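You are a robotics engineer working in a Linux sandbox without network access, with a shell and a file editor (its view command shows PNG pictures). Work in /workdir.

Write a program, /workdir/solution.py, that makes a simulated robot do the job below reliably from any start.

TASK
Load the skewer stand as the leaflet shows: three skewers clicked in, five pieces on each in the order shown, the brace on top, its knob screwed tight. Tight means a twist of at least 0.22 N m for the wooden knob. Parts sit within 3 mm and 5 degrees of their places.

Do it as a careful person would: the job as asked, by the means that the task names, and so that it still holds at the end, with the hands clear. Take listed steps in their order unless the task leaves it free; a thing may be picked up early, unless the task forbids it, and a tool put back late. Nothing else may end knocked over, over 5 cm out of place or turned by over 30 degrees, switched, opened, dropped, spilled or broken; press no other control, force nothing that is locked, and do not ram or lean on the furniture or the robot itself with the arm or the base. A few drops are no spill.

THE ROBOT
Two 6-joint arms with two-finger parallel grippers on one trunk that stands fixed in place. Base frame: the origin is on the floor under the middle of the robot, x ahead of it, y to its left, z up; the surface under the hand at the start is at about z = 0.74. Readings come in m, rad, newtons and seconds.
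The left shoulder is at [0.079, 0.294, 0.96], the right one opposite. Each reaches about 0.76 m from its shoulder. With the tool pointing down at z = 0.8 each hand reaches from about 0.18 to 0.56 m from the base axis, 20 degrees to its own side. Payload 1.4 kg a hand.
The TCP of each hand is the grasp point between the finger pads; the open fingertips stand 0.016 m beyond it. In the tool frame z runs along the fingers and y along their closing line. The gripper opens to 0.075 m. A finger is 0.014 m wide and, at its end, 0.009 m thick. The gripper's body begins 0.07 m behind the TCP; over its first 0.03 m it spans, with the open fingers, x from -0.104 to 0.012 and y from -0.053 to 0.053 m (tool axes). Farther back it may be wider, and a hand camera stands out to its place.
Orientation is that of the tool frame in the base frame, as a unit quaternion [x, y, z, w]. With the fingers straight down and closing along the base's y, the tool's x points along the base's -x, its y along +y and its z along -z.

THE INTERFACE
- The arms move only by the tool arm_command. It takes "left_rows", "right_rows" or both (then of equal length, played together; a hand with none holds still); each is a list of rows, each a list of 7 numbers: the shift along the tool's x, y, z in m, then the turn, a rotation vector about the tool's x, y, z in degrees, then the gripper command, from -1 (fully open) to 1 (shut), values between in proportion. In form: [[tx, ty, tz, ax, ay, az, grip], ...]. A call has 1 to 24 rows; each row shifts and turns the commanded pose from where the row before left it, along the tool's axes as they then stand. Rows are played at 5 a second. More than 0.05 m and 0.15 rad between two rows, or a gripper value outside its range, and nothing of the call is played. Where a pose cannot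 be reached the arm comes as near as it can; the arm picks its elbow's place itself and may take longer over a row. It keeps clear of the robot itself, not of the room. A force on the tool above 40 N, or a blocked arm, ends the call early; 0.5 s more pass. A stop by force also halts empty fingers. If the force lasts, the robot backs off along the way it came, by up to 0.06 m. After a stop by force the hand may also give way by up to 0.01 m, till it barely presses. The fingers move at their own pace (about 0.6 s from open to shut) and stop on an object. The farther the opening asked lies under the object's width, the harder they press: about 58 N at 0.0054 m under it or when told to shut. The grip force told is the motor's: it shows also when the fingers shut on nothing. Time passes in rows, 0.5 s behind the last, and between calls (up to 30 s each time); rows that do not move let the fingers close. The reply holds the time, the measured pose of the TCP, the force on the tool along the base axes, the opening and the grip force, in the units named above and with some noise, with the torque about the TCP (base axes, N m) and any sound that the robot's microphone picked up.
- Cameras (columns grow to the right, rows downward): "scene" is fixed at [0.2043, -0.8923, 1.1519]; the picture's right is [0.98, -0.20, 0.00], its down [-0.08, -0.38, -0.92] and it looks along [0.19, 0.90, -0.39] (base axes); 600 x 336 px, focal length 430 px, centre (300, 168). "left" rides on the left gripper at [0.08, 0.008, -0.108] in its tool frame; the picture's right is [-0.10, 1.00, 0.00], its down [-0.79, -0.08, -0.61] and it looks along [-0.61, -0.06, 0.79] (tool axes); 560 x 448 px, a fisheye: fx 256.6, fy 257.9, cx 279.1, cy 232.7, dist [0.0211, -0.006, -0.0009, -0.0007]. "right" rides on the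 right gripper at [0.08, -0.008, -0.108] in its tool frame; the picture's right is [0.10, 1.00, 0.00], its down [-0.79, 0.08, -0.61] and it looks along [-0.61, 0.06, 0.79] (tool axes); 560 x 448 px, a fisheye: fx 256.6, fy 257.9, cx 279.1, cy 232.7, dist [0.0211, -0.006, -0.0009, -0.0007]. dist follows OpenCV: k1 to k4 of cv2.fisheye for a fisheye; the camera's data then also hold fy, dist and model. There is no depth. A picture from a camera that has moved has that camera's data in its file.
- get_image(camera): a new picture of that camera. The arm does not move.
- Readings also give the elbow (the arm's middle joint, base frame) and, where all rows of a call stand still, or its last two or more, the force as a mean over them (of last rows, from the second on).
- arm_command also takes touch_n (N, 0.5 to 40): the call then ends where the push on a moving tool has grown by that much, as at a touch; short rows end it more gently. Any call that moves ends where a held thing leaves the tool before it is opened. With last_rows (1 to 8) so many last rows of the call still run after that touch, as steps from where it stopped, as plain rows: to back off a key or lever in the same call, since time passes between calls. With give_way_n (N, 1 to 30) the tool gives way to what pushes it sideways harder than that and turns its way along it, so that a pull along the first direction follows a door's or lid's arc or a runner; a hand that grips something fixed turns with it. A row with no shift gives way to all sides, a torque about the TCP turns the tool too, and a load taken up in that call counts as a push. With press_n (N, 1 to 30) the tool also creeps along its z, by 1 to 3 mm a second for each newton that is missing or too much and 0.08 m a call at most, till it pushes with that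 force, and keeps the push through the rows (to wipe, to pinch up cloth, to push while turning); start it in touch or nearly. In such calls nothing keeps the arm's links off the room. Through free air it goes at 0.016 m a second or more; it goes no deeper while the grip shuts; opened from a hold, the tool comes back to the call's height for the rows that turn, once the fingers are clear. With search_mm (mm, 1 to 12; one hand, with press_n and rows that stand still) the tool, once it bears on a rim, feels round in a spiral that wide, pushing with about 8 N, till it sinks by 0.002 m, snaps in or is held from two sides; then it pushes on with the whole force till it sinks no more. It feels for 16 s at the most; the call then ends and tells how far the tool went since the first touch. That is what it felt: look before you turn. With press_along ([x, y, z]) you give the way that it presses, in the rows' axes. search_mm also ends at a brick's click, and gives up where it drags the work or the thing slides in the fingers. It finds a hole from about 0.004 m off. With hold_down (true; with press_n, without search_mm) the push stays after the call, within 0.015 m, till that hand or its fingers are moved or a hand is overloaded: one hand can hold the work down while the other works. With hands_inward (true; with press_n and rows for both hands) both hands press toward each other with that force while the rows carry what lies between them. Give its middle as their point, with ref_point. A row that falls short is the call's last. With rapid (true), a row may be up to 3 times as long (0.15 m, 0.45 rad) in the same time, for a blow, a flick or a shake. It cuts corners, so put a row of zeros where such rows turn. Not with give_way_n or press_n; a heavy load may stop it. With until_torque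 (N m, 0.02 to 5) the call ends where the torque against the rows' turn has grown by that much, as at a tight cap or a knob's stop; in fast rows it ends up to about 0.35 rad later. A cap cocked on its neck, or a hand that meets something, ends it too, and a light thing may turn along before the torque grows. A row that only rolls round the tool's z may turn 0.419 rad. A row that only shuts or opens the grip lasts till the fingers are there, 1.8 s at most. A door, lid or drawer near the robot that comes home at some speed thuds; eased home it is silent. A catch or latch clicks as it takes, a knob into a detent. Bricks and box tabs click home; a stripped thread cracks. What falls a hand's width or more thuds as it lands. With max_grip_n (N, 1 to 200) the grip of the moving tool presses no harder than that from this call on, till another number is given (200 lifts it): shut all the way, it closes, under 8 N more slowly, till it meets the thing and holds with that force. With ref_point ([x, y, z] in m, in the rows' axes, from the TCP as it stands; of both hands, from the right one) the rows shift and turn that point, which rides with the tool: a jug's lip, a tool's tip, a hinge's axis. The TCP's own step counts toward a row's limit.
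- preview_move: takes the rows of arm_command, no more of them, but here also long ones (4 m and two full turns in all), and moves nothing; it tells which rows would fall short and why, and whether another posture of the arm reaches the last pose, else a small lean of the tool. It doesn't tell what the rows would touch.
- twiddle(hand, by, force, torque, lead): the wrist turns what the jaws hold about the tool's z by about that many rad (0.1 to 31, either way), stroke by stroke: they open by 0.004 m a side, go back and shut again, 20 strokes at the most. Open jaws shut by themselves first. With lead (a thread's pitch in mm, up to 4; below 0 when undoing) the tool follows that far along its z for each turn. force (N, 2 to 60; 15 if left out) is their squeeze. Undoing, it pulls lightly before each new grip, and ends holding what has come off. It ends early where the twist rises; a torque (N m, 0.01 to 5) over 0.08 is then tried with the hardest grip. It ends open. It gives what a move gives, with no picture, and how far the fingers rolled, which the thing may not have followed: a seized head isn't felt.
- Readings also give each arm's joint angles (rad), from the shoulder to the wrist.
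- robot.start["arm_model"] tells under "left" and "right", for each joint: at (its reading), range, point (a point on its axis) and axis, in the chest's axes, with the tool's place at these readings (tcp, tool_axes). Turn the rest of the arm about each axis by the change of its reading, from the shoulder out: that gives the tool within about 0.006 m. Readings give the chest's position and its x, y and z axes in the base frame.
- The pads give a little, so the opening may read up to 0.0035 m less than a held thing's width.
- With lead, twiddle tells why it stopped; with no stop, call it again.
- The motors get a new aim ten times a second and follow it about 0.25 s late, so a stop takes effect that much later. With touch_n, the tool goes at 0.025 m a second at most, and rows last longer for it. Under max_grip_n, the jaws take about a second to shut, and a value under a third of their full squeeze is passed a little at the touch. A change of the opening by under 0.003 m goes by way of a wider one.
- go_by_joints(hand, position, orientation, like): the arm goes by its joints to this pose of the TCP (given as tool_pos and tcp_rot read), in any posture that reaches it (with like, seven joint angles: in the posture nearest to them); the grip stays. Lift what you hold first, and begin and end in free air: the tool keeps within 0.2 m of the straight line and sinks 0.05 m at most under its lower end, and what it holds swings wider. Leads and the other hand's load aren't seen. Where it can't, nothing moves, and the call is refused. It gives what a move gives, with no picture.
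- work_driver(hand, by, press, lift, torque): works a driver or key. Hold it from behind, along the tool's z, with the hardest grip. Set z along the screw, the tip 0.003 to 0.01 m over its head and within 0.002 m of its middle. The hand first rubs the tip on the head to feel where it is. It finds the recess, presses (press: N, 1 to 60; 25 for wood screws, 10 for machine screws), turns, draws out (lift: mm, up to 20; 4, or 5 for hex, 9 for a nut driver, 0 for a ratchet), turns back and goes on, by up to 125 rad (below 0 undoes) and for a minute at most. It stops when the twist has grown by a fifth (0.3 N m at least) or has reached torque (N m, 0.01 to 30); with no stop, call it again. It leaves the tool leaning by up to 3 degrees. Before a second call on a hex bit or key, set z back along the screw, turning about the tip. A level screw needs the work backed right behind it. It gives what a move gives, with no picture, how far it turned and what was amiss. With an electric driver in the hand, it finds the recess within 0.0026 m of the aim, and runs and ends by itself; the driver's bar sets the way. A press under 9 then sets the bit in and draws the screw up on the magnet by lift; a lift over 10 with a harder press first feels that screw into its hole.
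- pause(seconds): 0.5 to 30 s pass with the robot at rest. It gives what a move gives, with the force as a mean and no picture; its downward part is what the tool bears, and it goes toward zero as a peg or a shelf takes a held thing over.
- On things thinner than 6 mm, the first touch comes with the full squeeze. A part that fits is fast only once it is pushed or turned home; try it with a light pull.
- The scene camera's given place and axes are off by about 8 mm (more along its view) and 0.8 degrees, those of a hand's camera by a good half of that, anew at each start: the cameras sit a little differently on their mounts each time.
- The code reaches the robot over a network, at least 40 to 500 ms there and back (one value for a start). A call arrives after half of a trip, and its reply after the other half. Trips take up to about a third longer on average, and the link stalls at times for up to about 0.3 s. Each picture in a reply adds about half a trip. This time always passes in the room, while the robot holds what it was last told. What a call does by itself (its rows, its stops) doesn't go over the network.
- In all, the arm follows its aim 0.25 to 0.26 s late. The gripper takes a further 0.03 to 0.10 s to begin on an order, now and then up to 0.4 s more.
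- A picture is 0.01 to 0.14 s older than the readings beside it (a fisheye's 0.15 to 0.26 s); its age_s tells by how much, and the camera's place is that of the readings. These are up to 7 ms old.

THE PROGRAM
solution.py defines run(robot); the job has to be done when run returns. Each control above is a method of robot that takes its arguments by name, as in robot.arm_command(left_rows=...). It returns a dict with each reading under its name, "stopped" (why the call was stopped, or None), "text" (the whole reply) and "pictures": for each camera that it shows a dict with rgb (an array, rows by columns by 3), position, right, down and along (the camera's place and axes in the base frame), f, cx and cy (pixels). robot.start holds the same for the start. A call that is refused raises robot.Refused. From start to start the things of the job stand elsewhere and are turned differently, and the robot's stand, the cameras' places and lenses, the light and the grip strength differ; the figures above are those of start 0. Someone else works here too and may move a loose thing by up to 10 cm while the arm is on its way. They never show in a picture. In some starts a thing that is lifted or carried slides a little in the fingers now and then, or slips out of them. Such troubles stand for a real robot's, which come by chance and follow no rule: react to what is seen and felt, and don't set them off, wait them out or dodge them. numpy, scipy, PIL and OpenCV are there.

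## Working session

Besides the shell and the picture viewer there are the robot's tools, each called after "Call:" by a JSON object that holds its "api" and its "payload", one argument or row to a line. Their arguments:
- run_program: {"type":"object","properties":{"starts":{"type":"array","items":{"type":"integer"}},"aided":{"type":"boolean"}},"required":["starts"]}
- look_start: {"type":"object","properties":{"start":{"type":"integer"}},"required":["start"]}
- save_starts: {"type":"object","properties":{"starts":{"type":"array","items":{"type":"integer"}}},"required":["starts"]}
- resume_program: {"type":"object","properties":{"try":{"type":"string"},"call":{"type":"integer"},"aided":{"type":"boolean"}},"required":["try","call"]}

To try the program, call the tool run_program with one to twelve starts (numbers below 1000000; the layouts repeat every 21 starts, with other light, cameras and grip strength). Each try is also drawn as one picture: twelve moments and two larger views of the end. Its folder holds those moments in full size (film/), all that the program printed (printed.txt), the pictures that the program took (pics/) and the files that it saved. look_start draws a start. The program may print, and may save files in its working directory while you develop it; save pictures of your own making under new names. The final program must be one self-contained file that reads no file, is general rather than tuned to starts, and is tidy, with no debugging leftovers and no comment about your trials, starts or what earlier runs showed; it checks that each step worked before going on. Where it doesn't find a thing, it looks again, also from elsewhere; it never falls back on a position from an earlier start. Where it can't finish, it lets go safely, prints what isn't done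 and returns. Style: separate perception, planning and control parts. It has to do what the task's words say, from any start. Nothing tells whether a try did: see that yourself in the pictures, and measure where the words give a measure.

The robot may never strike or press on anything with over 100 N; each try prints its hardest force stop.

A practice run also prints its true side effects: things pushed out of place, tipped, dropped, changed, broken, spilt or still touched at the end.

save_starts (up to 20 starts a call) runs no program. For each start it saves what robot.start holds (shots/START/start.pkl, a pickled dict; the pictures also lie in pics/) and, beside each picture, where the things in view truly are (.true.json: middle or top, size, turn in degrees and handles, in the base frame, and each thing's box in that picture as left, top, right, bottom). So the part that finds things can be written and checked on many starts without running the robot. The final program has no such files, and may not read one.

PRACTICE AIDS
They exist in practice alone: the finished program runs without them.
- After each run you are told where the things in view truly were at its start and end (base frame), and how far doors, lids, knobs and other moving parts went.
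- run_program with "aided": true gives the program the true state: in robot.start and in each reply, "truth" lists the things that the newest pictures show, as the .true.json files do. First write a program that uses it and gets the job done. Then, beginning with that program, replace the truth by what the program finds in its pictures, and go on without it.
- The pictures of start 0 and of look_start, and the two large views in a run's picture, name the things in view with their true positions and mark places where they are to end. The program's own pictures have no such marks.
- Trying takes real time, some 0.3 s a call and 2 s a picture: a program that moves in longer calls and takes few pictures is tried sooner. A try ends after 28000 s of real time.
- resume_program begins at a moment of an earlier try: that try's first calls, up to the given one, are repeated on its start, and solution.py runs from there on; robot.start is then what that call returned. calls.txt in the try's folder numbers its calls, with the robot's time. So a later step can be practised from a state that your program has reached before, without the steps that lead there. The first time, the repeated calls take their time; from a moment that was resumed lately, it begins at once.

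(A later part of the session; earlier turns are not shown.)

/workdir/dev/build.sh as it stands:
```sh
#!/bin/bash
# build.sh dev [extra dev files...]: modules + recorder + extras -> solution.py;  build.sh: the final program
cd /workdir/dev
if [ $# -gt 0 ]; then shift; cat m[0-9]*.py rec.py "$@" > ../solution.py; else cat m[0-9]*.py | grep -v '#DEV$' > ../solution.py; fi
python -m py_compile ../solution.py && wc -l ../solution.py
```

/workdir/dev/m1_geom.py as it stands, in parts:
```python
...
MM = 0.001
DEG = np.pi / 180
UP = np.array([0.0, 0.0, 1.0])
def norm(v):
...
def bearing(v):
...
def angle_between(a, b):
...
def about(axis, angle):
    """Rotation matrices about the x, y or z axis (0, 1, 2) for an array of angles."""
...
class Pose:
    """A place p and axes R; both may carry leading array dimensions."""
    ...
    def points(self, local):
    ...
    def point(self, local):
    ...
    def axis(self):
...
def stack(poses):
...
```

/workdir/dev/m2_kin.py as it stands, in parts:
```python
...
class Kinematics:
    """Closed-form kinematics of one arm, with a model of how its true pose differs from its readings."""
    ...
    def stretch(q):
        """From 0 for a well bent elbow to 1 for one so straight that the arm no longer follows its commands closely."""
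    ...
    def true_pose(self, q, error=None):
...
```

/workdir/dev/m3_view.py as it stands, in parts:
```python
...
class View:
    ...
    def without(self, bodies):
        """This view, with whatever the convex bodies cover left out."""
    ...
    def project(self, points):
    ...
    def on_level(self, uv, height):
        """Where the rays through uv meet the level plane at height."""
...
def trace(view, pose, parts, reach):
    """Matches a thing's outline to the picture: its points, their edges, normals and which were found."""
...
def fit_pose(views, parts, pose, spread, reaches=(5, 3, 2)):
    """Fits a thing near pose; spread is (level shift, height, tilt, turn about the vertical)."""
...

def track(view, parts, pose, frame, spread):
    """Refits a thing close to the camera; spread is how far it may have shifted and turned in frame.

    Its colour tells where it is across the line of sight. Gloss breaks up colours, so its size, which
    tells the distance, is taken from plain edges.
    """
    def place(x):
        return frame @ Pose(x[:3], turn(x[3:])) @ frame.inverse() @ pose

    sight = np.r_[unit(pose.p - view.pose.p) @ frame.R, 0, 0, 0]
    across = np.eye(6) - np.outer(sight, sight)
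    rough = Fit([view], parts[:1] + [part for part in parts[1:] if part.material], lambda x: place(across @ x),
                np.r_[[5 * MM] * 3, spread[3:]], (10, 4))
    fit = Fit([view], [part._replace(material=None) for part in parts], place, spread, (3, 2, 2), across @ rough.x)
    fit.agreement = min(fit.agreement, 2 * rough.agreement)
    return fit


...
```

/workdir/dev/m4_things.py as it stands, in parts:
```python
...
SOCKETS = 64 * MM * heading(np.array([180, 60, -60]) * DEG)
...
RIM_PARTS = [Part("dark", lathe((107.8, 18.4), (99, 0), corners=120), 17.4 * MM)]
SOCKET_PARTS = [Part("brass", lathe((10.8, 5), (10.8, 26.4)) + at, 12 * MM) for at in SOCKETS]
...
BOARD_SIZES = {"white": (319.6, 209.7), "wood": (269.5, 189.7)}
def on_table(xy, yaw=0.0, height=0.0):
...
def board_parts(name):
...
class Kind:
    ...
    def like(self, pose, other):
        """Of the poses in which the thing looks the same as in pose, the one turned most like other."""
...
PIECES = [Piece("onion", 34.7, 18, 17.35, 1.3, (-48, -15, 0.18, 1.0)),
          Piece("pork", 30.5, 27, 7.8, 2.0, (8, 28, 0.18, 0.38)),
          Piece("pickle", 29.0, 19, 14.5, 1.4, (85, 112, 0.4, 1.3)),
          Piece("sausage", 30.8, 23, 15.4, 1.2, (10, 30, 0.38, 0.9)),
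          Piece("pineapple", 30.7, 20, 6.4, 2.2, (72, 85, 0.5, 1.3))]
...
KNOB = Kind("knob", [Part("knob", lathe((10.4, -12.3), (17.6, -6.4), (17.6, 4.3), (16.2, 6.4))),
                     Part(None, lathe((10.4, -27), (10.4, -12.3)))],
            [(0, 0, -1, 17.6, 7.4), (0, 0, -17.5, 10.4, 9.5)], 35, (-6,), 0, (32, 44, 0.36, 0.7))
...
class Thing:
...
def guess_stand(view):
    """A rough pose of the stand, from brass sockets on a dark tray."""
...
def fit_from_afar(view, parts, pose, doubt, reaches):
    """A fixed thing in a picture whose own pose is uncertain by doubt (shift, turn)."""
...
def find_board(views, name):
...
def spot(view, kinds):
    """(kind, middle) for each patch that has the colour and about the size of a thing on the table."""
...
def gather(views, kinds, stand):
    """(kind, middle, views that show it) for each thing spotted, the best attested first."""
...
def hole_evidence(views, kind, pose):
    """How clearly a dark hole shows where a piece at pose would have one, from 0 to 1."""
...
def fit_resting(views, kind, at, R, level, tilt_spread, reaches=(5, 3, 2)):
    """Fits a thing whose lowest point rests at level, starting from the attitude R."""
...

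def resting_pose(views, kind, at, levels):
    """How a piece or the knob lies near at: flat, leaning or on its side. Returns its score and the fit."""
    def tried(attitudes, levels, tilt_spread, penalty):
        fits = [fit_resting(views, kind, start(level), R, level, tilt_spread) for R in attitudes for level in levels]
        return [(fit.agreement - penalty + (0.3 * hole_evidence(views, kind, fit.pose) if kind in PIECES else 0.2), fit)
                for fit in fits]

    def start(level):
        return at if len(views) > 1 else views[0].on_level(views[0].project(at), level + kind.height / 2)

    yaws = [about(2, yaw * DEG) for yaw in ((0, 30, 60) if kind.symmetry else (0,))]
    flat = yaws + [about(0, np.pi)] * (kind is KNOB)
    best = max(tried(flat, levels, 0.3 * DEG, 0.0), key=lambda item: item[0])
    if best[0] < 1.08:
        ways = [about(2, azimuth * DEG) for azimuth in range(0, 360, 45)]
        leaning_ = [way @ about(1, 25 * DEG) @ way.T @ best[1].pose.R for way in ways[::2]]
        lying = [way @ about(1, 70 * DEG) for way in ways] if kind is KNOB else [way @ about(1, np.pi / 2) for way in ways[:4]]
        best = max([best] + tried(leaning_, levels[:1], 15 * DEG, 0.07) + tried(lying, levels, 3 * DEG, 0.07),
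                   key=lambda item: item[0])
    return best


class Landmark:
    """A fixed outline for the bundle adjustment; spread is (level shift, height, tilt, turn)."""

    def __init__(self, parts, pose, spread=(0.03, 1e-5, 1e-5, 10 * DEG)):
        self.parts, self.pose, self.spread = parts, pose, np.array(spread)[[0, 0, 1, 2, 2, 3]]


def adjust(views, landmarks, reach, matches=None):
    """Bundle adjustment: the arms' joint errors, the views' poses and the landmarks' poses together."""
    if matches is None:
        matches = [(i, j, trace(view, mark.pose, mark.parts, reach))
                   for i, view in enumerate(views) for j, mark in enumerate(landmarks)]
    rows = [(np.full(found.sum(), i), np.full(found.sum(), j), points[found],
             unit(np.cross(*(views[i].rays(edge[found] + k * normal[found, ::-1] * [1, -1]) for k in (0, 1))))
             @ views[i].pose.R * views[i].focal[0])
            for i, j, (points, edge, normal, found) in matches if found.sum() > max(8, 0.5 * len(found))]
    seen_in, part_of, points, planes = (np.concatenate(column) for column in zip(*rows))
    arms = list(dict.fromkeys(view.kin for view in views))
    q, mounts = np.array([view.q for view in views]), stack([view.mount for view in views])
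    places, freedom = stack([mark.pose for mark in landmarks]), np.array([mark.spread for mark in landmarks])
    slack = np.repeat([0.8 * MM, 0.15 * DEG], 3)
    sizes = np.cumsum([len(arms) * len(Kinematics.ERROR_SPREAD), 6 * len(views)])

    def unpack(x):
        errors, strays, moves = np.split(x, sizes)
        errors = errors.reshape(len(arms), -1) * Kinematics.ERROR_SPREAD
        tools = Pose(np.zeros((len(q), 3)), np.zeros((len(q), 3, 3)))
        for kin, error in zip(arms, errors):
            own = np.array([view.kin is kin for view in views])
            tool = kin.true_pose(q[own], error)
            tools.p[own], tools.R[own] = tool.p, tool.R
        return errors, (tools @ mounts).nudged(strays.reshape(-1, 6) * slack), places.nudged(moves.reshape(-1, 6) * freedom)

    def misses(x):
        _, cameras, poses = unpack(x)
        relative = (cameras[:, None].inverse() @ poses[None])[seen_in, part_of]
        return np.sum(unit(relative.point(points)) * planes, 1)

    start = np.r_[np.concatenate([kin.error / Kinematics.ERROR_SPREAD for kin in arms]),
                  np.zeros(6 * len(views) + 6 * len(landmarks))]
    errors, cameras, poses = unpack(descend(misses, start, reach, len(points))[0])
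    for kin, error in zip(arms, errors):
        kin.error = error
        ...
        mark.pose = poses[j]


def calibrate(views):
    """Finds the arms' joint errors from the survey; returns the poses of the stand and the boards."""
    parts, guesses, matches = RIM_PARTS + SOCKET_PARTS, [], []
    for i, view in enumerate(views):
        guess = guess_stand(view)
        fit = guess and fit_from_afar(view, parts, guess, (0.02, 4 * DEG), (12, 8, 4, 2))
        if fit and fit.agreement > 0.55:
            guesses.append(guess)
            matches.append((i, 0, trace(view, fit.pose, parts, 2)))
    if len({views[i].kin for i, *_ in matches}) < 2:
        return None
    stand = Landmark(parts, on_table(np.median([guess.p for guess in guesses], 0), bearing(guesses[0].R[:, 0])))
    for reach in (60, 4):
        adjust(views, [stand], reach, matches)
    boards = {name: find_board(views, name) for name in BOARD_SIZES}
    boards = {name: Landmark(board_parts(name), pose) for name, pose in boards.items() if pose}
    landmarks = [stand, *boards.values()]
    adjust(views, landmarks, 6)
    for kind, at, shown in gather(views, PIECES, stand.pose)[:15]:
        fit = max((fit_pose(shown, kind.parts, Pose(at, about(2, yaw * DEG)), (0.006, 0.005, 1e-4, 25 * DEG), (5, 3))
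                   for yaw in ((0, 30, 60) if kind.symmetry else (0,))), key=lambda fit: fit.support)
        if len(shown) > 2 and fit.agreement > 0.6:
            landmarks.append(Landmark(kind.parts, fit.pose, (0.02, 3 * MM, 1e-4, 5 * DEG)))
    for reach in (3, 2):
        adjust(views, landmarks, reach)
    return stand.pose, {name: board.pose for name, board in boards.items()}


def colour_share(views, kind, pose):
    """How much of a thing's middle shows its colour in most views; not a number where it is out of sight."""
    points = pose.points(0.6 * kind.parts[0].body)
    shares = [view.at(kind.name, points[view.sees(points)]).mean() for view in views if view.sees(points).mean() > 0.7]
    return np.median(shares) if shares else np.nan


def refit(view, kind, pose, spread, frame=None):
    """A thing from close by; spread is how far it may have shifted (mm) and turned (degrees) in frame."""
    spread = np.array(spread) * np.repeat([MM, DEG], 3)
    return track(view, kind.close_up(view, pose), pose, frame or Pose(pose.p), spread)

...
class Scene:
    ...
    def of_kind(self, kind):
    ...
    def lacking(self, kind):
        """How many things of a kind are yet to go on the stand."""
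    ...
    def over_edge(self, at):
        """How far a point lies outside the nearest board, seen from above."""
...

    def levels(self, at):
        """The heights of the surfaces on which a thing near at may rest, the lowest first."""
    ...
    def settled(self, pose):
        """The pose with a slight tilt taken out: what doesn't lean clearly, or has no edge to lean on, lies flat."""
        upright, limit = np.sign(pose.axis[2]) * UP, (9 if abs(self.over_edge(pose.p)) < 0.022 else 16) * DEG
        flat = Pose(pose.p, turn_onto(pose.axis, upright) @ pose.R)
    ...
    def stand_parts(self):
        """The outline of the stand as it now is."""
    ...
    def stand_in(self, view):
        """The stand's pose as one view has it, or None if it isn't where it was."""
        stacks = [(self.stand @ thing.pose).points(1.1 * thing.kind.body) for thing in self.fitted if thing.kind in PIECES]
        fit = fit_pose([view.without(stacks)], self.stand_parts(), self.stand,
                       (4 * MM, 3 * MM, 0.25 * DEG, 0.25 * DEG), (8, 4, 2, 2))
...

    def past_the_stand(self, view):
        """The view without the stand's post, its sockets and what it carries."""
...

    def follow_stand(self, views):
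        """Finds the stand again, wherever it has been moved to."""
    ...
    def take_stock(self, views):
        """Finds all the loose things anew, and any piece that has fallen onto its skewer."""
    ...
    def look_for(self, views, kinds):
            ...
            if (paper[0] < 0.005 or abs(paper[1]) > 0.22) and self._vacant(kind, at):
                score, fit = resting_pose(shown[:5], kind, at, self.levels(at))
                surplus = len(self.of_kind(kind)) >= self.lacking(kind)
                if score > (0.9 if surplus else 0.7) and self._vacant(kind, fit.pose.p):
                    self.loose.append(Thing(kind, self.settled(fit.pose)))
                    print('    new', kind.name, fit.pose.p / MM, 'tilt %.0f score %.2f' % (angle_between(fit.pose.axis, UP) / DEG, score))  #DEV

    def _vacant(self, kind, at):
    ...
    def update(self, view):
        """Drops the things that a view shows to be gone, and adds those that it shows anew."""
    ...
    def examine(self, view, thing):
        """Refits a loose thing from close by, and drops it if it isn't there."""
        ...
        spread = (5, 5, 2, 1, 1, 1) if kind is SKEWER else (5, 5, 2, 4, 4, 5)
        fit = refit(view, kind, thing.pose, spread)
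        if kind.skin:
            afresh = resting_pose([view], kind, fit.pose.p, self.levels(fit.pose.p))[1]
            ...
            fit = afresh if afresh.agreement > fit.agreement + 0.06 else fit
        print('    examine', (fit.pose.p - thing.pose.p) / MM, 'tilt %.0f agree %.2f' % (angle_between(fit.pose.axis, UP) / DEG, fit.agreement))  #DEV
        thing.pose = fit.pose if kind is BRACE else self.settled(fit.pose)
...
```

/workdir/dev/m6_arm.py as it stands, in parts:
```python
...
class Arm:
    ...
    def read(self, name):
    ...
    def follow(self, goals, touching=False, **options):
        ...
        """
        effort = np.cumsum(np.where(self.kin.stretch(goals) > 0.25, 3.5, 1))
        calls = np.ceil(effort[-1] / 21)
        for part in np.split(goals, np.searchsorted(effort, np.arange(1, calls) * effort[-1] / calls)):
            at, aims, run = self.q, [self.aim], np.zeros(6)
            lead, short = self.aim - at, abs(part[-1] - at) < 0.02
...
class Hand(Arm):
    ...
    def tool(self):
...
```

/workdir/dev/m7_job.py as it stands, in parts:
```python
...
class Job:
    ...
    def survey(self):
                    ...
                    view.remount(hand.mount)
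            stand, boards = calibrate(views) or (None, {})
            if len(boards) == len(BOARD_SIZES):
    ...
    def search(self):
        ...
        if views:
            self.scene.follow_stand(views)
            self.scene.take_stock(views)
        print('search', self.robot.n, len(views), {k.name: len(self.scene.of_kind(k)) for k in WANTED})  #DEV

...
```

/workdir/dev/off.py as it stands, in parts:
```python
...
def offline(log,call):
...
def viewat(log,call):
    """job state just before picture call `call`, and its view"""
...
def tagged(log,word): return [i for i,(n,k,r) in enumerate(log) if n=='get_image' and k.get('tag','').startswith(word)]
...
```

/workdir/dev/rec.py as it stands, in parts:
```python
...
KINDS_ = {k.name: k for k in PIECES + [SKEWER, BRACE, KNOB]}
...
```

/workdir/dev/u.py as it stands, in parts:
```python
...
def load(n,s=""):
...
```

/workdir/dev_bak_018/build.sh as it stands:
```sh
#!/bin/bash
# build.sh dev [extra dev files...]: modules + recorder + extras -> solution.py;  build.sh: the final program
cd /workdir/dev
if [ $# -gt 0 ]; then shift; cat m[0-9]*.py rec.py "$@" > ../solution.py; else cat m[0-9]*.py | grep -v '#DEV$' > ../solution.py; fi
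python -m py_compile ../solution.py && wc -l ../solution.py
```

```bash
cd /workdir/dev; python - <<'E'
s=open('m6_arm.py').read()
s=s.replace('''        effort = np.cumsum(np.where(self.kin.stretch(goals) > 0.25, 3.5, 1))
        calls = np.ceil(effort[-1] / 21)
        for part in np.split(goals, np.searchsorted(effort, np.arange(1, calls) * effort[-1] / calls)):
''','''        rows = 6 if self.kin.stretch(goals).max() > 0.25 else 22
        for part in np.array_split(goals, -(-len(goals) // rows)):
''')
open('m6_arm.py','w').write(s)
E
./build.sh dev x_block.py
```

```text
2168 ../solution.py
```

Call:
{"api": "run_program", "payload": {
  "starts": [44],
  "aided": true
}}

```text
start 44: the program ran to its end; ended at 49 s after 25 calls; force stops 0; side effects: none; picture: runs/026_start44/film.png
truly, at the start (base frame, m): skewer stand middle [0.465, -0.07, 0.831], turned -90.0 degrees; three-armed brace middle [0.414, -0.33, 0.773], turned -90.0 degrees; red onion piece middle [0.539, 0.168, 0.759], turned 172.0 degrees; red onion piece middle [0.675, 0.209, 0.749], turned -91.0 degrees; red onion piece middle [0.354, 0.199, 0.759], turned -78.0 degrees; pork cube middle [0.496, 0.32, 0.759], turned -80.0 degrees; pork cube middle [0.629, -0.029, 0.753], turned -73.0 degrees; pork cube middle [0.302, 0.321, 0.753], turned -137.0 degrees; pickle chunk middle [0.514, 0.365, 0.749], turned -169.0 degrees; pickle chunk middle [0.627, 0.084, 0.755], turned 114.0 degrees; pickle chunk middle [0.444, 0.234, 0.759], turned 174.0 degrees; smoked sausage chunk middle [0.563, 0.075, 0.751], turned 170.0 degrees; smoked sausage chunk middle [0.653, 0.347, 0.751], turned -121.0 degrees; smoked sausage chunk middle [0.515, 0.222, 0.761], turned -173.0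 degrees; pineapple chunk middle [0.296, 0.266, 0.75], turned -153.0 degrees; pineapple chunk middle [0.325, 0.029, 0.75], turned -27.0 degrees
truly, at the end (base frame, m): skewer stand middle [0.465, -0.07, 0.831], turned -90.0 degrees; three-armed brace middle [0.414, -0.33, 0.773], turned -90.0 degrees; red onion piece middle [0.539, 0.168, 0.759], turned 172.0 degrees; red onion piece middle [0.675, 0.209, 0.749], turned -91.0 degrees; red onion piece middle [0.354, 0.199, 0.759], turned -78.0 degrees; pork cube middle [0.496, 0.32, 0.759], turned -80.0 degrees; pork cube middle [0.629, -0.029, 0.753], turned -73.0 degrees; pork cube middle [0.302, 0.321, 0.753], turned -137.0 degrees; pickle chunk middle [0.514, 0.365, 0.749], turned -169.0 degrees; pickle chunk middle [0.627, 0.084, 0.755], turned 114.0 degrees; pickle chunk middle [0.444, 0.234, 0.759], turned 174.0 degrees; smoked sausage chunk middle [0.563, 0.075, 0.751], turned 170.0 degrees; smoked sausage chunk middle [0.653, 0.347, 0.751], turned -121.0 degrees; smoked sausage chunk middle [0.515, 0.222, 0.761], turned -173.0 degrees; pineapple chunk middle [0.296, 0.266, 0.75], turned -153.0 degrees; pineapple chunk middle [0.325, 0.029, 0.75], turned -27.0 degrees
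B lead [ -4.  14.  -8. -12.   5. -10.] q [0.48 1.35 0.42] F [-0.8  0.1  0.5] 2.7 False
A miss [-6. -6.  0.] [ 1. -2.  6.] lead [-6. 18. -1.  2.  8. 10.] q [0.89 0.74 0.65] F [-2.5 -0.7 -0.2] 6.1 False
B miss [  1. -27.   2.] [ 5.  1. 10.] lead [  6. -13.   1.  -0.  -7.  -5.] q [0.49 1.32 0.42] F [1.9 0.5 0.6] 9.5 False
A miss [ -1. -24.  12.] [ 1. -1.  8.] lead [-5. 23. -6.  7. 10.  8.] q [0.9  0.73 0.66] F [ 1.4 -0.4  0.7] 13.0 False
B miss [ -3. -13. -10.] [ 4. -0.  9.] lead [  6. -17.   9.  -2.  -3.  -8.] q [0.48 1.34 0.41] F [ 1.1 -0.2  0.8] 16.4 False
A miss [-9. 20.  2.] [-3. -1. -3.] lead [ -6.  19.  12. -13.  11.   9.] q [0.99 0.6  0.65] F [0.8 0.5 0.6] 20.6 False
B miss [-17.   4.  -7.] [-0.  1.  9.] lead [  6. -11.  -6.  -4.  -8.  -8.] q [0.47 1.35 0.41] F [ 0.4 -0.6  0.4] 24.4 False
A miss [ -5.  41. -14.] [ -3.  -0. -11.] lead [-3. 11.  6. -4. 13. 11.] q [0.99 0.62 0.63] F [1.8 0.  0.8] 28.6 False
B miss [ -3. -25.   6.] [ 3.  2. 11.] lead [  9. -16.   7.  -4.  -5. -10.] q [0.48 1.32 0.42] F [ 2.5 -0.2  0.7] 32.5 False
A miss [  4.  34. -14.] [ -5.  -1. -13.] lead [-6.  8.  3. -1. 11.  8.] q [1.27 0.61 0.63] F [ 2.8 -0.1 -2. ] 36.7 False
B miss [-10.   1.   4.] [-1.  1.  4.] lead [  5. -20. -10.  -1. -12. -12.] q [0.48 1.35 0.42] F [-0.1 -0.4 -0.3] 40.7 False
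A miss [-13.  38. -12.] [-4. -3. -5.] lead [ -7.  10.  20. -20.   7.   5.] q [1.26 0.62 0.63] F [ 0.5 -0.1  1.2] 44.9 False
B miss [ -8.   1. -12.] [ 2. -0.  6.] lead [  4. -21.   2.   0. -10.  -6.] q [0.48 1.35 0.4 ] F [2.7 0.  0.1] 49.1 False
```

```bash
cd /workdir/dev; cp -r /workdir/dev /workdir/dev_bak_026; python - <<'E'
s=open('m3_view.py').read()
s=s.replace('''def track(view, parts, pose, frame, spread):
    """Refits a thing close to the camera; spread is how far it may have shifted and turned in frame.

    Its colour tells where it is across the line of sight. Gloss breaks up colours, so its size, which
    tells the distance, is taken from plain edges.
    """''','''def track(view, parts, pose, frame, spread, glossy):
    """Refits a thing close to the camera; spread is how far it may have shifted and turned in frame.

    Its colour tells where it is across the line of sight. Gloss breaks up colours, so its size, which
    tells the distance, is taken from plain edges, and so is the tilt of a glossy thing.
    """''')
s=s.replace('''np.r_[[5 * MM] * 3, spread[3:]], (10, 4))''','''np.r_[[5 * MM] * 3, [0.1 * DEG] * 2 if glossy else spread[3:5], spread[5]], (10, 4))''')
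open('m3_view.py','w').write(s)

s=open('m4_things.py').read()
s=s.replace("pose, frame or Pose(pose.p), spread)","pose, frame or Pose(pose.p), spread, kind in PIECES)")
a=s.index("def resting_pose(");b=s.index("class Landmark:")
s=s[:a]+'''def resting_poses(views, kind, at, levels, by_edge):
    """How a piece or the knob near at may lie: (score, pose) for flat, leaning and on its side, the best first."""
    def best(attitudes, levels, tilt_spread, penalty):
        fits = [fit_resting(views, kind, start(level), R, level, tilt_spread) for R in attitudes for level in levels]
        scores = [fit.agreement + (0.3 * hole_evidence(views, kind, fit.pose) if kind in PIECES else 0.2) for fit in fits]
        return max(scores) - penalty, fits[np.argmax(scores)].pose

    def start(level):
        return at if len(views) > 1 else views[0].on_level(views[0].project(at), level + kind.height / 2)

    yaws = [about(2, yaw * DEG) for yaw in ((0, 30, 60) if kind.symmetry else (0,))]
    ways = [about(2, azimuth * DEG) for azimuth in range(0, 360, 45)]
    found = [best(yaws + [about(0, np.pi)] * (kind is KNOB), levels, 0.3 * DEG, 0.0)]
    if found[0][0] < 1.08:
        leaning_ = [way @ about(1, 25 * DEG) @ way.T @ found[0][1].R for way in ways[::2]]
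        lying = [way @ about(1, 70 * DEG) for way in ways] if kind is KNOB else [way @ about(1, np.pi / 2) for way in ways[:4]]
        found += [best(leaning_, levels[:1], 15 * DEG, 0.07 if by_edge else 0.2), best(lying, levels, 3 * DEG, 0.07)]
    return sorted(found, key=lambda item: -item[0])


'''+s[b:]
s=s.replace('''def adjust(views, landmarks, reach, matches=None):
    """Bundle adjustment: the arms' joint errors, the views' poses and the landmarks' poses together."""''','''def adjust(views, landmarks, arms, reach, matches=None):
    """Bundle adjustment: the joint errors of the given arms, the views' poses and the landmarks' poses together."""''')
s=s.replace('''    arms = list(dict.fromkeys(view.kin for view in views))
''','')
s=s.replace('''        errors = errors.reshape(len(arms), -1) * Kinematics.ERROR_SPREAD
        tools = Pose(np.zeros((len(q), 3)), np.zeros((len(q), 3, 3)))
''','''        errors = errors.reshape(-1, len(Kinematics.ERROR_SPREAD)) * Kinematics.ERROR_SPREAD
        tools = Pose(read.p, read.R)
''')
s=s.replace('''    places, freedom = stack(''','''    read = stack([view.kin.true_pose(view.q) for view in views])
    places, freedom = stack(''')
s=s.replace('''    start = np.r_[np.concatenate([kin.error / Kinematics.ERROR_SPREAD for kin in arms]),
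                  np.zeros(6 * len(views) + 6 * len(landmarks))]''','''    start = np.concatenate([*(kin.error / Kinematics.ERROR_SPREAD for kin in arms), np.zeros(6 * len(views + landmarks))])''')
s=s.replace('''            for i, j, (points, edge, normal, found) in matches if found.sum() > max(8, 0.5 * len(found))]
''','''            for i, j, (points, edge, normal, found) in matches if found.sum() > max(8, 0.5 * len(found))]
    if not rows:
        return
''')
a=s.index("def calibrate(");b=s.index("def colour_share(")
s=s[:a]+'''def calibrate(views):
    """Finds the arms' joint errors from the survey; returns the poses of the stand and the boards."""
    parts, guesses, matches = RIM_PARTS + SOCKET_PARTS, [], []
    for i, view in enumerate(views):
        guess = guess_stand(view)
        fit = guess and fit_from_afar(view, parts, guess, (0.02, 4 * DEG), (12, 8, 4, 2))
        if fit and fit.agreement > 0.55:
            guesses.append(guess)
            matches.append((i, 0, trace(view, fit.pose, parts, 2)))
    arms = list(dict.fromkeys(views[i].kin for i, *_ in matches))
    if len(arms) < 2:
        return None, {}
    stand = Landmark(parts, on_table(np.median([guess.p for guess in guesses], 0), bearing(guesses[0].R[:, 0])))
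    for reach in (60, 4):
        adjust(views, [stand], arms, reach, matches)
    return register(views, stand, arms)


def register(views, stand, arms=()):
    """Makes the views agree on the stand (a landmark), the boards and the pieces; returns the first two's poses."""
    boards = {name: find_board(views, name) for name in BOARD_SIZES}
    boards = {name: Landmark(board_parts(name), pose) for name, pose in boards.items() if pose}
    landmarks = [stand, *boards.values()]
    adjust(views, landmarks, arms, 6)
    for kind, at, shown in gather(views, PIECES, stand.pose)[:15]:
        fit = max((fit_pose(shown, kind.parts, Pose(at, about(2, yaw * DEG)), (0.006, 0.005, 1e-4, 25 * DEG), (5, 3))
                   for yaw in ((0, 30, 60) if kind.symmetry else (0,))), key=lambda fit: fit.support)
        if len(shown) > 2 and fit.agreement > 0.6:
            landmarks.append(Landmark(kind.parts, fit.pose, (0.02, 3 * MM, 1e-4, 5 * DEG)))
    for reach in (3, 2):
        adjust(views, landmarks, arms, reach)
    return stand.pose, {name: board.pose for name, board in boards.items()}


'''+s[b:]
s=s.replace('''        upright, limit = np.sign(pose.axis[2]) * UP, (9 if abs(self.over_edge(pose.p)) < 0.022 else 16) * DEG''','''        upright, limit = np.sign(pose.axis[2]) * UP, (9 if self.by_edge(pose.p) else 16) * DEG''')
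s=s.replace('''    def levels(self, at):''','''    def by_edge(self, at):
        """Whether a thing near at has a board's edge, the tray's rim or a socket to lean on."""
        from_rim = norm((at - self.stand.p)[:2]) - 0.104
        return min(abs(self.over_edge(at)), abs(from_rim), norm((at - self.stand.points(SOCKETS))[:, :2]).min() - 0.01) < 0.022

    def levels(self, at):''')
s=s.replace('''        stacks = [(self.stand @ thing.pose).points(1.1 * thing.kind.body) for thing in self.fitted if thing.kind in PIECES]
        fit = fit_pose([view.without(stacks)], self.stand_parts(), self.stand,''','''        fit = fit_pose([self.past_the_stacks(view)], self.stand_parts(), self.stand,''')
s=s.replace('''    def past_the_stand(self, view):''','''    def past_the_stacks(self, view):
        """The view without the pieces on the skewers."""
        return view.without([(self.stand @ thing.pose).points(1.1 * thing.kind.body)
                             for thing in self.fitted if thing.kind in PIECES])

    def past_the_stand(self, view):''')
s=s.replace('''    def follow_stand(self, views):''','''    def renew(self, views):
        """Finds everything anew, from views that cover the table."""
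        self.follow_stand(views)
        views = [self.past_the_stacks(view) for view in views]
        self.stand, boards = register(views, Landmark(self.stand_parts(), self.stand, (0.01, 1e-5, 1e-5, DEG)))
        self.boards.update(boards)
        self.take_stock(views)

    def follow_stand(self, views):''')
s=s.replace('''                score, fit = resting_pose(shown[:5], kind, at, self.levels(at))
                surplus = len(self.of_kind(kind)) >= self.lacking(kind)
                if score > (0.9 if surplus else 0.7) and self._vacant(kind, fit.pose.p):
                    self.loose.append(Thing(kind, self.settled(fit.pose)))
                    print('    new', kind.name, fit.pose.p / MM, 'tilt %.0f score %.2f' % (angle_between(fit.pose.axis, UP) / DEG, score))  #DEV''','''                score, pose = resting_poses(shown[:5], kind, at, self.levels(at), self.by_edge(at))[0]
                surplus = len(self.of_kind(kind)) >= self.lacking(kind)
                if score > (0.9 if surplus else 0.8 - 0.1 * len(shown[:4])) and self._vacant(kind, pose.p):
                    self.loose.append(Thing(kind, self.settled(pose)))
                    print('    new', kind.name, pose.p / MM, 'tilt %.0f score %.2f' % (angle_between(pose.axis, UP) / DEG, score), len(shown))  #DEV''')
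a=s.index("        fit = refit(view, kind, thing.pose, spread)\n        if kind.skin:");b=s.index("        print('    examine'")
s=s[:a]+'''        starts = [thing.pose]
        if kind.skin:
            spots = [at for _, at in spot(view, [kind]) if norm(at - thing.pose.p) < 0.03]
            at = min(spots, key=lambda at: norm(at - thing.pose.p), default=thing.pose.p)
            starts += [kind.like(pose, thing.pose) for _, pose in resting_poses([view], kind, at, self.levels(at), self.by_edge(at))]
        fits = [refit(view, kind, start, spread) for start in starts]
        print('    ways', ['%.0f: %.2f' % (angle_between(fit.pose.axis, UP) / DEG, fit.agreement) for fit in fits])  #DEV
        fit = max(fits, key=lambda fit: fit.agreement + 0.07 * (fit is fits[0]))
'''+s[b:]
open('m4_things.py','w').write(s)
s=open('m7_job.py').read()
s=s.replace("calibrate(views) or (None, {})","calibrate(views)")
s=s.replace('''            self.scene.follow_stand(views)
            self.scene.take_stock(views)
''','''            self.scene.renew(views)
''')
open('m7_job.py','w').write(s)
E
cat > t45.py <<'E'
from off import *
import sys
log=load(int(sys.argv[1]),sys.argv[2]);C=tagged(log,'search')
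groups=np.split(np.array(C),np.flatnonzero(np.diff(C)>4)+1)
groups=[g[i:i+12] for g in groups for i in range(0,len(g),12)]
for g in groups[:int(sys.argv[3])]:
    job=offline(log,g[-1]-1);V=[]
    for c in g:
        j,h,v=viewat(log,c);v.kin=job.hands[h.side].kin;V.append(v)
    t=time.time();old=job.scene.stand;job.scene.renew(V);print(g,(job.scene.stand.p-old.p)/MM,'%.0fs'%(time.time()-t))
E
python t45.py 20 53 2
```

```text
    follow stand [-0.407  0.373  0.   ] [0.54, 0.37, 0.37, 0.38, 0.44, 0.54, 0.45, 0.38, 0.37, 0.35, 0.36]
    new sausage [424.719 148.402 762.152] tilt 0 score 1.00 10
    new pineapple [234.145 109.436 751.182] tilt 0 score 1.03 7
    new pineapple [293.325  78.782 760.899] tilt 0 score 1.16 8
    new pickle [415.747 287.544 748.371] tilt 0 score 1.04 8
    new sausage [558.133 147.462 761.813] tilt 0 score 1.16 8
    new pork [ 544.159 -113.589  753.426] tilt 0 score 0.99 8
    new pineapple [645.287 124.603 750.328] tilt 0 score 1.05 8
    new pork [473.11   -8.255 755.228] tilt 92 score 0.87 5
    new pickle [546.121  15.137 753.708] tilt 91 score 0.85 5
    new sausage [632.248 189.051 751.519] tilt 0 score 0.81 6
    new pickle [233.087 271.836 749.631] tilt 0 score 1.00 4
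    new knob [ 598.408 -395.966  766.49 ] tilt 0 score 0.94 9
[175 177 179 181 183 185 188 190 192 194 196 198] [-0.124 -0.031 -0.003] 25s
    follow stand [-0.142  0.062  0.001] [0.43, 0.32, 0.32, 0.34, 0.38, 0.43, 0.39, 0.33, 0.33, 0.31, 0.33]
    new pork [473.048  -6.808 755.921] tilt 90 score 0.90 8
    new pineapple [293.395  78.776 761.254] tilt 0 score 1.08 6
    new sausage [384.198  81.53  762.37 ] tilt 0 score 1.13 8
    new sausage [558.662 147.972 761.187] tilt 0 score 1.17 8
    new pineapple [645.891 124.541 749.932] tilt 0 score 1.10 10
    new sausage [631.821 189.903 751.123] tilt 0 score 0.71 7
    new pickle [546.18   15.787 753.954] tilt 90 score 0.86 5
    new pineapple [233.343 109.717 751.492] tilt 0 score 1.00 4
    new pickle [232.981 272.732 749.758] tilt 0 score 1.03 4
    new pickle [416.166 288.153 748.434] tilt 0 score 1.00 5
    new knob [ 598.055 -395.656  766.856] tilt 0 score 0.92 8
[261 263 265 267 269 271 274 276 278 280 282 284] [ 0.399 -0.381 -0.001] 21s
```

```bash
cd /workdir/dev; python - <<'E'
s=open('m4_things.py').read()
s=s.replace('''        views = [self.past_the_stacks(view) for view in views]
        self.stand, boards = register(views, Landmark(self.stand_parts(), self.stand, (0.01, 1e-5, 1e-5, DEG)))
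        self.boards.update(boards)
''','''        masked = [self.past_the_stacks(view) for view in views]
        self.stand, boards = register(masked, Landmark(self.stand_parts(), self.stand, (0.01, 1e-5, 1e-5, DEG)))
        self.boards.update(boards)
        for view, registered in zip(views, masked):
            view.pose = registered.pose
''')
open('m4_things.py','w').write(s)
E
cat > t46.py <<'E'
from off import *
import sys,io,contextlib
for r,s in eval(sys.argv[1]):
    log=load(r,s)
    for c in tagged(log,'hover'):
        job,h,v=viewat(log,c);S=job.scene;kind=KINDS_[log[c][1]['tag'].split()[1]]
        if not kind.skin: continue
        aim=h.tool.point([0,0,0.06]);th=min(S.of_kind(kind),key=lambda t:norm(t.pose.p-aim));old=th.pose
        f=io.StringIO();t=time.time()
        with contextlib.redirect_stdout(f): S.examine(v,th)
        T=[x for x in log[c][2].get('truth') or [] if kind.name in x['name']];tr=''
        if T:
            x=min(T,key=lambda x:norm(np.array(x['middle'])-th.pose.p));tr='%s size %s'%(((th.pose.p-x['middle'])/MM).round(),np.array(x['size'])/MM)
        print(r,s,c,kind.name,'was %.0f'%(angle_between(old.axis,UP)/DEG),' '.join(f.getvalue().split()),'|',tr,'%.0fs'%(time.time()-t))
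    del log
E
python t46.py "[(20,53),(20,44)]"
```

```text
Traceback (most recent call last):
  File "/workdir/dev/t46.py", line 13, in <module>
    x=min(T,key=lambda x:norm(np.array(x['middle'])-th.pose.p));tr='%s size %s'%(((th.pose.p-x['middle'])/MM).round(),np.array(x['size'])/MM)
  File "/workdir/dev/t46.py", line 13, in <lambda>
    x=min(T,key=lambda x:norm(np.array(x['middle'])-th.pose.p));tr='%s size %s'%(((th.pose.p-x['middle'])/MM).round(),np.array(x['size'])/MM)
                                       ~^^^^^^^^^^
KeyError: 'middle'
```

```bash
cd /workdir/dev; python - <<'E'
from off import *
log=load(20,53);c=tagged(log,'hover')[4];print(log[c][2]['truth'][:3])
E
cat t29.py | head -30
```

```text
[{'name': 'skewer stand', 'centre': [0.415, -0.12, 0.831], 'size': [0.216, 0.211, 0.182], 'yaw': -90.0, 'tilt': 0, 'foot_top_z': [0.74, 0.922]}, {'name': 'three-armed brace', 'centre': [0.355, -0.412, 0.773], 'size': [0.131, 0.116, 0.014], 'yaw': -86.0, 'tilt': 0, 'foot_top_z': [0.766, 0.78]}, {'name': 'red onion piece', 'centre': [0.327, 0.206, 0.759], 'size': [0.035, 0.035, 0.018], 'yaw': -94.0, 'tilt': 0, 'foot_top_z': [0.75, 0.768]}]
# in-hand fits against the truth (aided logs)
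from off import *
import sys
res={}
for r,s in eval(sys.argv[1]):
  log=load(r,s);taken=None;lastat=None;ats=tagged(log,'at ')
  for c in tagged(log,'over'):
    job,h,v=viewat(log,c);S=job.scene;kind=h.load.kind
    ca=max(a for a in ats if a<c)
    if ca!=lastat: lastat=ca;taken=getattr(h.load,'taken',h.load.pose);n=0
    n+=1
    if n>3 or kind in (KNOB,): continue
    f=fit_in_hand(v,Load(kind,taken))
    if kind is SKEWER: print(c,'skewer',f.x[:3]/MM,f.x[3:]/DEG,'%.2f'%f.agreement);continue
    T=log[c][2]['truth'];c0=[t for t in T if kind.name in t['name']]
    if not c0: continue
    got=min(c0,key=lambda t:norm(np.array(t['centre'])-h.tool.p))
    if norm(np.array(got['centre'])-h.tool.p)>0.05: continue
    st=np.array([t['centre'] for t in T if 'stand' in t['name']][0])*[1,1,0]+[0,0,TABLE]
    vv=v.without([(v.tool@taken).points(p.body) for p in kind.parts])
    g=fit_pose([vv],S.stand_parts(),S.stand,(4*MM,3*MM,0.5*DEG,1*DEG),(8,4,2,2))
    ctr=np.array(got['centre'])
    if kind is BRACE: ctr=ctr-0.016*heading(np.array((got['yaw']-90)*DEG))-0.007*UP
    true=g.pose.point(ctr-st);ahead=unit((true-v.pose.p)*[1,1,0]);e=(f.pose.p-true)/MM;e=np.array([e@ahead,e@np.cross(ahead,UP),e[2]])
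    e0=((v.tool@taken).p-true)/MM
    print(c,kind.name[:6].ljust(6),h.side[0],'tilt %2d'%(angle_between(h.tool.axis,-UP)/DEG),'err',e.round(1),'taken err',np.round([e0@ahead,e0@np.cross(ahead,UP),e0[2]],1),'agree %.2f'%f.agreement,'lean %.0f true %s'%(angle_between(f.pose.axis,UP)/DEG,got['tilt']))
    res.setdefault(kind.name,[]).append(e)
for k,e in res.items(): print(k,np.mean(e,0).round(1),np.std(e,0).round(1))
```

```bash
cd /workdir/dev; sed -i "s/x\['middle'\]/x['centre']/g; s/tr='%s size %s'%(((th.pose.p-x\['centre'\])\/MM).round(),np.array(x\['size'\])\/MM)/tr='%s tilt %s'%(((th.pose.p-x['centre'])\/MM).round(),x['tilt'])/" t46.py; python t46.py "[(20,53),(20,44),(20,56)]" | sed 's/examine//; s/ways//' | cut -c1-200
```

```text
20 53 85 onion was 0  ['2: 0.88', '2: 0.89', '2: 0.89', '83: 0.62']  [0.57 3.222 3.202] tilt 2 agree 0.88 | [-10.  -4.   3.] tilt 0 0s
20 53 104 onion was 0  ['3: 0.85', '3: 0.84', '3: 0.85', '86: 0.47']  [-3.13 7.64 5.556] tilt 3 agree 0.85 | [-13.   2.   7.] tilt 0 0s
20 53 122 onion was 0  ['2: 0.81', '2: 0.78', '2: 0.82', '87: 0.44']  [1.56 2.655 2.349] tilt 2 agree 0.81 | [-8. -3.  1.] tilt 0 0s
20 53 147 pork was 0  ['2: 0.77', '1: 0.75', '1: 0.73', '87: 0.81']  [-1.012 -1.341 -4.827] tilt 2 agree 0.77 | [-9. -8. -5.] tilt 0 0s
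20 53 167 pork was 0  ['1: 0.85', '1: 0.85']  [-0.128 2.105 -0.351] tilt 1 agree 0.85 | [-11.  -5.   0.] tilt 0 0s
20 53 200 pork was 0  ['2: 0.77', '2: 0.77', '3: 0.77', '86: 0.57']  [0.942 2.265 2.469] tilt 2 agree 0.77 | [-13.  -5.   4.] tilt 0 0s
20 53 222 sausage was 0  ['1: 0.81', '28: 0.70', '1: 0.77', '91: 0.43']  [-2.404 0.562 3.903] tilt 1 agree 0.81 | [-12.  -7.   4.] tilt 0 0s
20 53 224 sausage was 20  ['5: 0.81', '2: 0.87', '2: 0.87', '94: 0.72']  [-2.98 2.944 -0.501] tilt 5 agree 0.81 | [-11.  -6.   0.] tilt 0 0s
20 53 226 sausage was 0  ['1: 0.87', '29: 0.69', '1: 0.77', '87: 0.46']  [-1.448 -1.537 3.851] tilt 1 agree 0.87 | [-12.  -8.   4.] tilt 0 0s
20 53 228 sausage was 21  ['4: 0.85', '3: 0.86', '4: 0.86', '98: 0.45']  [-3.159 1.636 2.16 ] tilt 4 agree 0.85 | [-11.  -8.   3.] tilt 0 0s
20 53 230 sausage was 0  ['1: 0.84', '26: 0.64', '1: 0.83', '91: 0.41']  [-2.07 1.011 1.473] tilt 1 agree 0.84 | [-13.  -7.   5.] tilt 0 0s
20 53 232 sausage was 18  ['4: 0.87', '2: 0.88', '2: 0.88', '92: 0.72']  [-1.243 -0.031 -0.526] tilt 4 agree 0.87 | [-11.  -8.   2.] tilt 0 0s
20 53 234 sausage was 0  ['1: 0.87', '26: 0.69', '1: 0.85', '90: 0.43']  [-0.98 3.626 2.038] tilt 1 agree 0.87 | [-12.  -5.   4.] tilt 0 0s
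20 53 236 sausage was 21  ['11: 0.79', '2: 0.88', '2: 0.88', '92: 0.71']  [-0.42 0.55 -0.533] tilt 2 agree 0.88 | [-9. -6.  1.] tilt 0 0s
20 53 238 sausage was 0  ['1: 0.84', '26: 0.70', '1: 0.85', '83: 0.45']  [-3.68 -1.155 3.193] tilt 1 agree 0.84 | [-13.  -7.   5.] tilt 0 0s
20 53 240 sausage was 20  ['7: 0.81', '2: 0.89', '3: 0.89', '92: 0.68']  [-1.304 0.07 -0.192] tilt 3 agree 0.89 | [-10.  -9.   2.] tilt 0 0s
20 53 242 sausage was 0  ['1: 0.87', '25: 0.69', '1: 0.84', '90: 0.47']  [-3.637 1.288 3.092] tilt 1 agree 0.87 | [-13.  -7.   5.] tilt 0 0s
20 53 244 sausage was 20  ['4: 0.84', '2: 0.85', '43: 0.46', '83: 0.51']  [-2.026 4.218 2.57 ] tilt 4 agree 0.84 | [-11.  -6.   4.] tilt 0 0s
20 53 246 sausage was 0  ['2: 0.88', '26: 0.68', '1: 0.79', '88: 0.44']  [-1.178 1.237 0.875] tilt 2 agree 0.88 | [-13.  -4.   5.] tilt 0 0s
20 53 259 pork was 92  ['99: 0.20', '91: 0.89', '178: 0.52', '7: 0.63']  [ 5.311 -18.562 -0.672] tilt 91 agree 0.89 | [-10.  -6.  -1.] tilt 90 0s
20 44 108 onion was 0  ['1: 0.88', '1: 0.88']  [-0.736 -0.519 -0.754] tilt 1 agree 0.88 | [  8. -12.   1.] tilt 0 0s
20 44 127 onion was 0  ['1: 0.90', '1: 0.90']  [-1.935 2.925 4.172] tilt 1 agree 0.90 | [ 9. -5.  6.] tilt 0 0s
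20 44 146 onion was 0  ['1: 0.84', '2: 0.84', '2: 0.80', '87: 0.55']  [-0.931 0.507 0.115] tilt 1 agree 0.84 | [  9. -14.  -0.] tilt 0 0s
20 44 162 onion was 0  ['3: 0.91', '3: 0.91', '3: 0.91', '93: 0.66']  [ 7.985 -3.789 4.165] tilt 3 agree 0.91 | [ 6. -7.  4.] tilt 0 0s
20 44 182 pork was 12  ['4: 0.76', '0: 0.77', '3: 0.78', '82: 0.68']  [-4.303 0.078 -0.006] tilt 4 agree 0.76 | [ 9. -5.  2.] tilt 0 0s
20 44 201 pork was 25  ['20: 0.84', '19: 0.83', '3: 0.68', '85: 0.79']  [-2.946 3.515 0.26 ] tilt 20 agree 0.84 | [10. -7.  0.] tilt 22 0s
20 44 224 pork was 0  ['3: 0.72', '3: 0.70', '3: 0.72', '87: 0.54']  [-4.35 0.643 1.484] tilt 3 agree 0.72 | [  1. -13.   2.] tilt 0 0s
20 44 242 pickle was 0  ['3: 0.87', '2: 0.88', '3: 0.87', '80: 0.61']  [-0.009 2.355 -4.683] tilt 3 agree 0.87 | [11. -9. -2.] tilt 0 0s
20 44 263 pickle was 0  ['2: 0.89', '2: 0.89', '2: 0.89', '83: 0.48']  [-1.669 1.404 2.674] tilt 2 agree 0.89 | [ 9. -8.  4.] tilt 0 0s
20 44 282 pickle was 27  ['27: 0.75', '27: 0.72', '88: 0.57', '8: 0.47']  [ 1.691 -3.472 -1.609] tilt 27 agree 0.75 | [  9. -17.  -2.] tilt 28 0s
20 44 301 sausage was 0  ['1: 0.95', '1: 0.95', '1: 0.95', '83: 0.70']  [-2.206 3.34 -1.783] tilt 1 agree 0.95 | [ 8. -7. -1.] tilt 0 0s
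20 44 319 sausage was 0  ['0: 0.71', '1: 0.70', '29: 0.51', '88: 0.61']  [ 4.381 -1.274 -0.525] tilt 0 agree 0.71 | [  8. -12.   0.] tilt 0 0s
20 44 337 sausage was 0  ['6: 0.84', '7: 0.79', '86: 0.38', '30: 0.28']  [-4.699 4.613 -2.762] tilt 6 agree 0.84 | [ 9. -9. -2.] tilt 0 0s
20 44 380 sausage was 0  ['3: 0.93', '3: 0.94', '45: 0.44', '89: 0.26']  [3.588 1.851 4.146] tilt 3 agree 0.93 | [ 8. -5.  5.] tilt 0 0s
20 44 398 pineapple was 0  ['3: 0.87', '3: 0.87']  [-2.358 1.811 0.985] tilt 3 agree 0.87 | [ 4. -5.  3.] tilt 0 0s
20 44 415 pineapple was 15  ['3: 0.86', '2: 0.89']  [-1.703 0.136 -4.287] tilt 3 agree 0.86 | [119.  51.  -1.] tilt 0 0s
20 44 433 pineapple was 0  ['2: 0.78', '2: 0.81', '3: 0.80', '79: 0.61']  [-2.272 -0.825 -1.255] tilt 2 agree 0.78 | [ 9. -6.  1.] tilt 0 0s
20 44 475 knob was 0  ['1: 0.92', '56: 0.44', '25: 0.41', '27: 0.29']  [-2.464 -1.428 -1.267] tilt 1 agree 0.92 |  0s
20 56 90 onion was 0  ['1: 0.82', '1: 0.80', '1: 0.82', '85: 0.44']  [1.861 1.852 0.628] tilt 1 agree 0.82 | [ 6.  1. -0.] tilt 0 0s
20 56 111 onion was 0  ['1: 0.79', '1: 0.79', '1: 0.80', '75: 0.62']  [1.106 4.364 0.056] tilt 1 agree 0.79 | [ 5.  6. -1.] tilt 0 0s
20 56 130 onion was 0  ['1: 0.69', '1: 0.75', '2: 0.72', '77: 0.48']  [-0.035 8.455 8.098] tilt 1 agree 0.69 | [4. 8. 8.] tilt 0 0s
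20 56 147 pork was 0  ['2: 0.82', '2: 0.82', '2: 0.80', '75: 0.66']  [-0.348 4.22 7.841] tilt 2 agree 0.82 | [5. 3. 9.] tilt 0 0s
20 56 167 pork was 0  ['2: 0.69', '2: 0.69', '3: 0.70', '88: 0.72']  [-0.354 2.337 2.673] tilt 2 agree 0.69 | [6. 3. 2.] tilt 0 0s
20 56 186 pork was 0  ['2: 0.86', '2: 0.86', '3: 0.86', '85: 0.82']  [-0.954 4.037 3.923] tilt 2 agree 0.86 | [4. 4. 4.] tilt 0 0s
20 56 206 pickle was 0  ['0: 0.90', '0: 0.90']  [0.365 1.962 0.064] tilt 0 agree 0.90 | [6. 2. 1.] tilt 0 0s
20 56 223 pickle was 0  ['2: 0.85', '2: 0.85', '3: 0.85', '80: 0.64']  [ 2.586 4.683 -0.54 ] tilt 2 agree 0.85 | [ 6.  5. -0.] tilt 0 0s
20 56 243 pickle was 0  ['2: 0.84', '2: 0.85', '80: 0.58', '18: 0.46']  [0.538 6.393 4.134] tilt 2 agree 0.84 | [5. 6. 6.] tilt 0 0s
20 56 266 sausage was 0  ['1: 0.79', '1: 0.79', '34: 0.62', '88: 0.49']  [ 1.025 0.385 -0.322] tilt 1 agree 0.79 | [5. 2. 0.] tilt 0 0s
20 56 285 sausage was 0  ['1: 0.80', '0: 0.82', '0: 0.82', '83: 0.36']  [ 2.848 2.369 -1.389] tilt 1 agree 0.80 | [ 7.  4. -1.] tilt 0 0s
20 56 304 sausage was 0  ['2: 0.84', '2: 0.84', '2: 0.84', '87: 0.57']  [-0.425 2.32 1.613] tilt 2 agree 0.84 | [5. 3. 2.] tilt 0 0s
20 56 324 pineapple was 0  ['2: 0.83', '2: 0.84', '3: 0.77', '82: 0.76']  [1.595 2.041 0.684] tilt 2 agree 0.83 | [6. 2. 0.] tilt 0 0s
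20 56 344 pineapple was 0  ['2: 0.92', '2: 0.92']  [0.47 3.308 1.956] tilt 2 agree 0.92 | [6. 3. 2.] tilt 0 0s
20 56 362 pineapple was 0  ['2: 0.91', '2: 0.91']  [ 0.299 -0.905 0.38 ] tilt 2 agree 0.91 | [ 132.  256. -107.] tilt 0 0s
20 56 405 knob was 180  ['179: 0.72', '175: 0.22', '69: 0.39', '154: 0.32']  [ 1.669 -0.79 0.477] tilt 179 agree 0.72 |  0s
20 56 420 knob was 70  ['71: 0.12', '88: 0.58', '172: 0.38', '171: 0.32']  [ -4.775 -21.583 1.396] tilt 88 agree 0.58 |  0s
20 56 423 knob was 78  ['82: 0.55', '82: 0.60', '180: 0.30', '177: 0.34']  [-3.402 -8.743 -0.199] tilt 82 agree 0.55 |  1s
20 56 437 knob was 0  ['0: 0.88', '78: 0.61', '0: 0.89', '31: 0.28']  [-4.443 4.48 3.728] tilt 0 agree 0.88 |  0s
```

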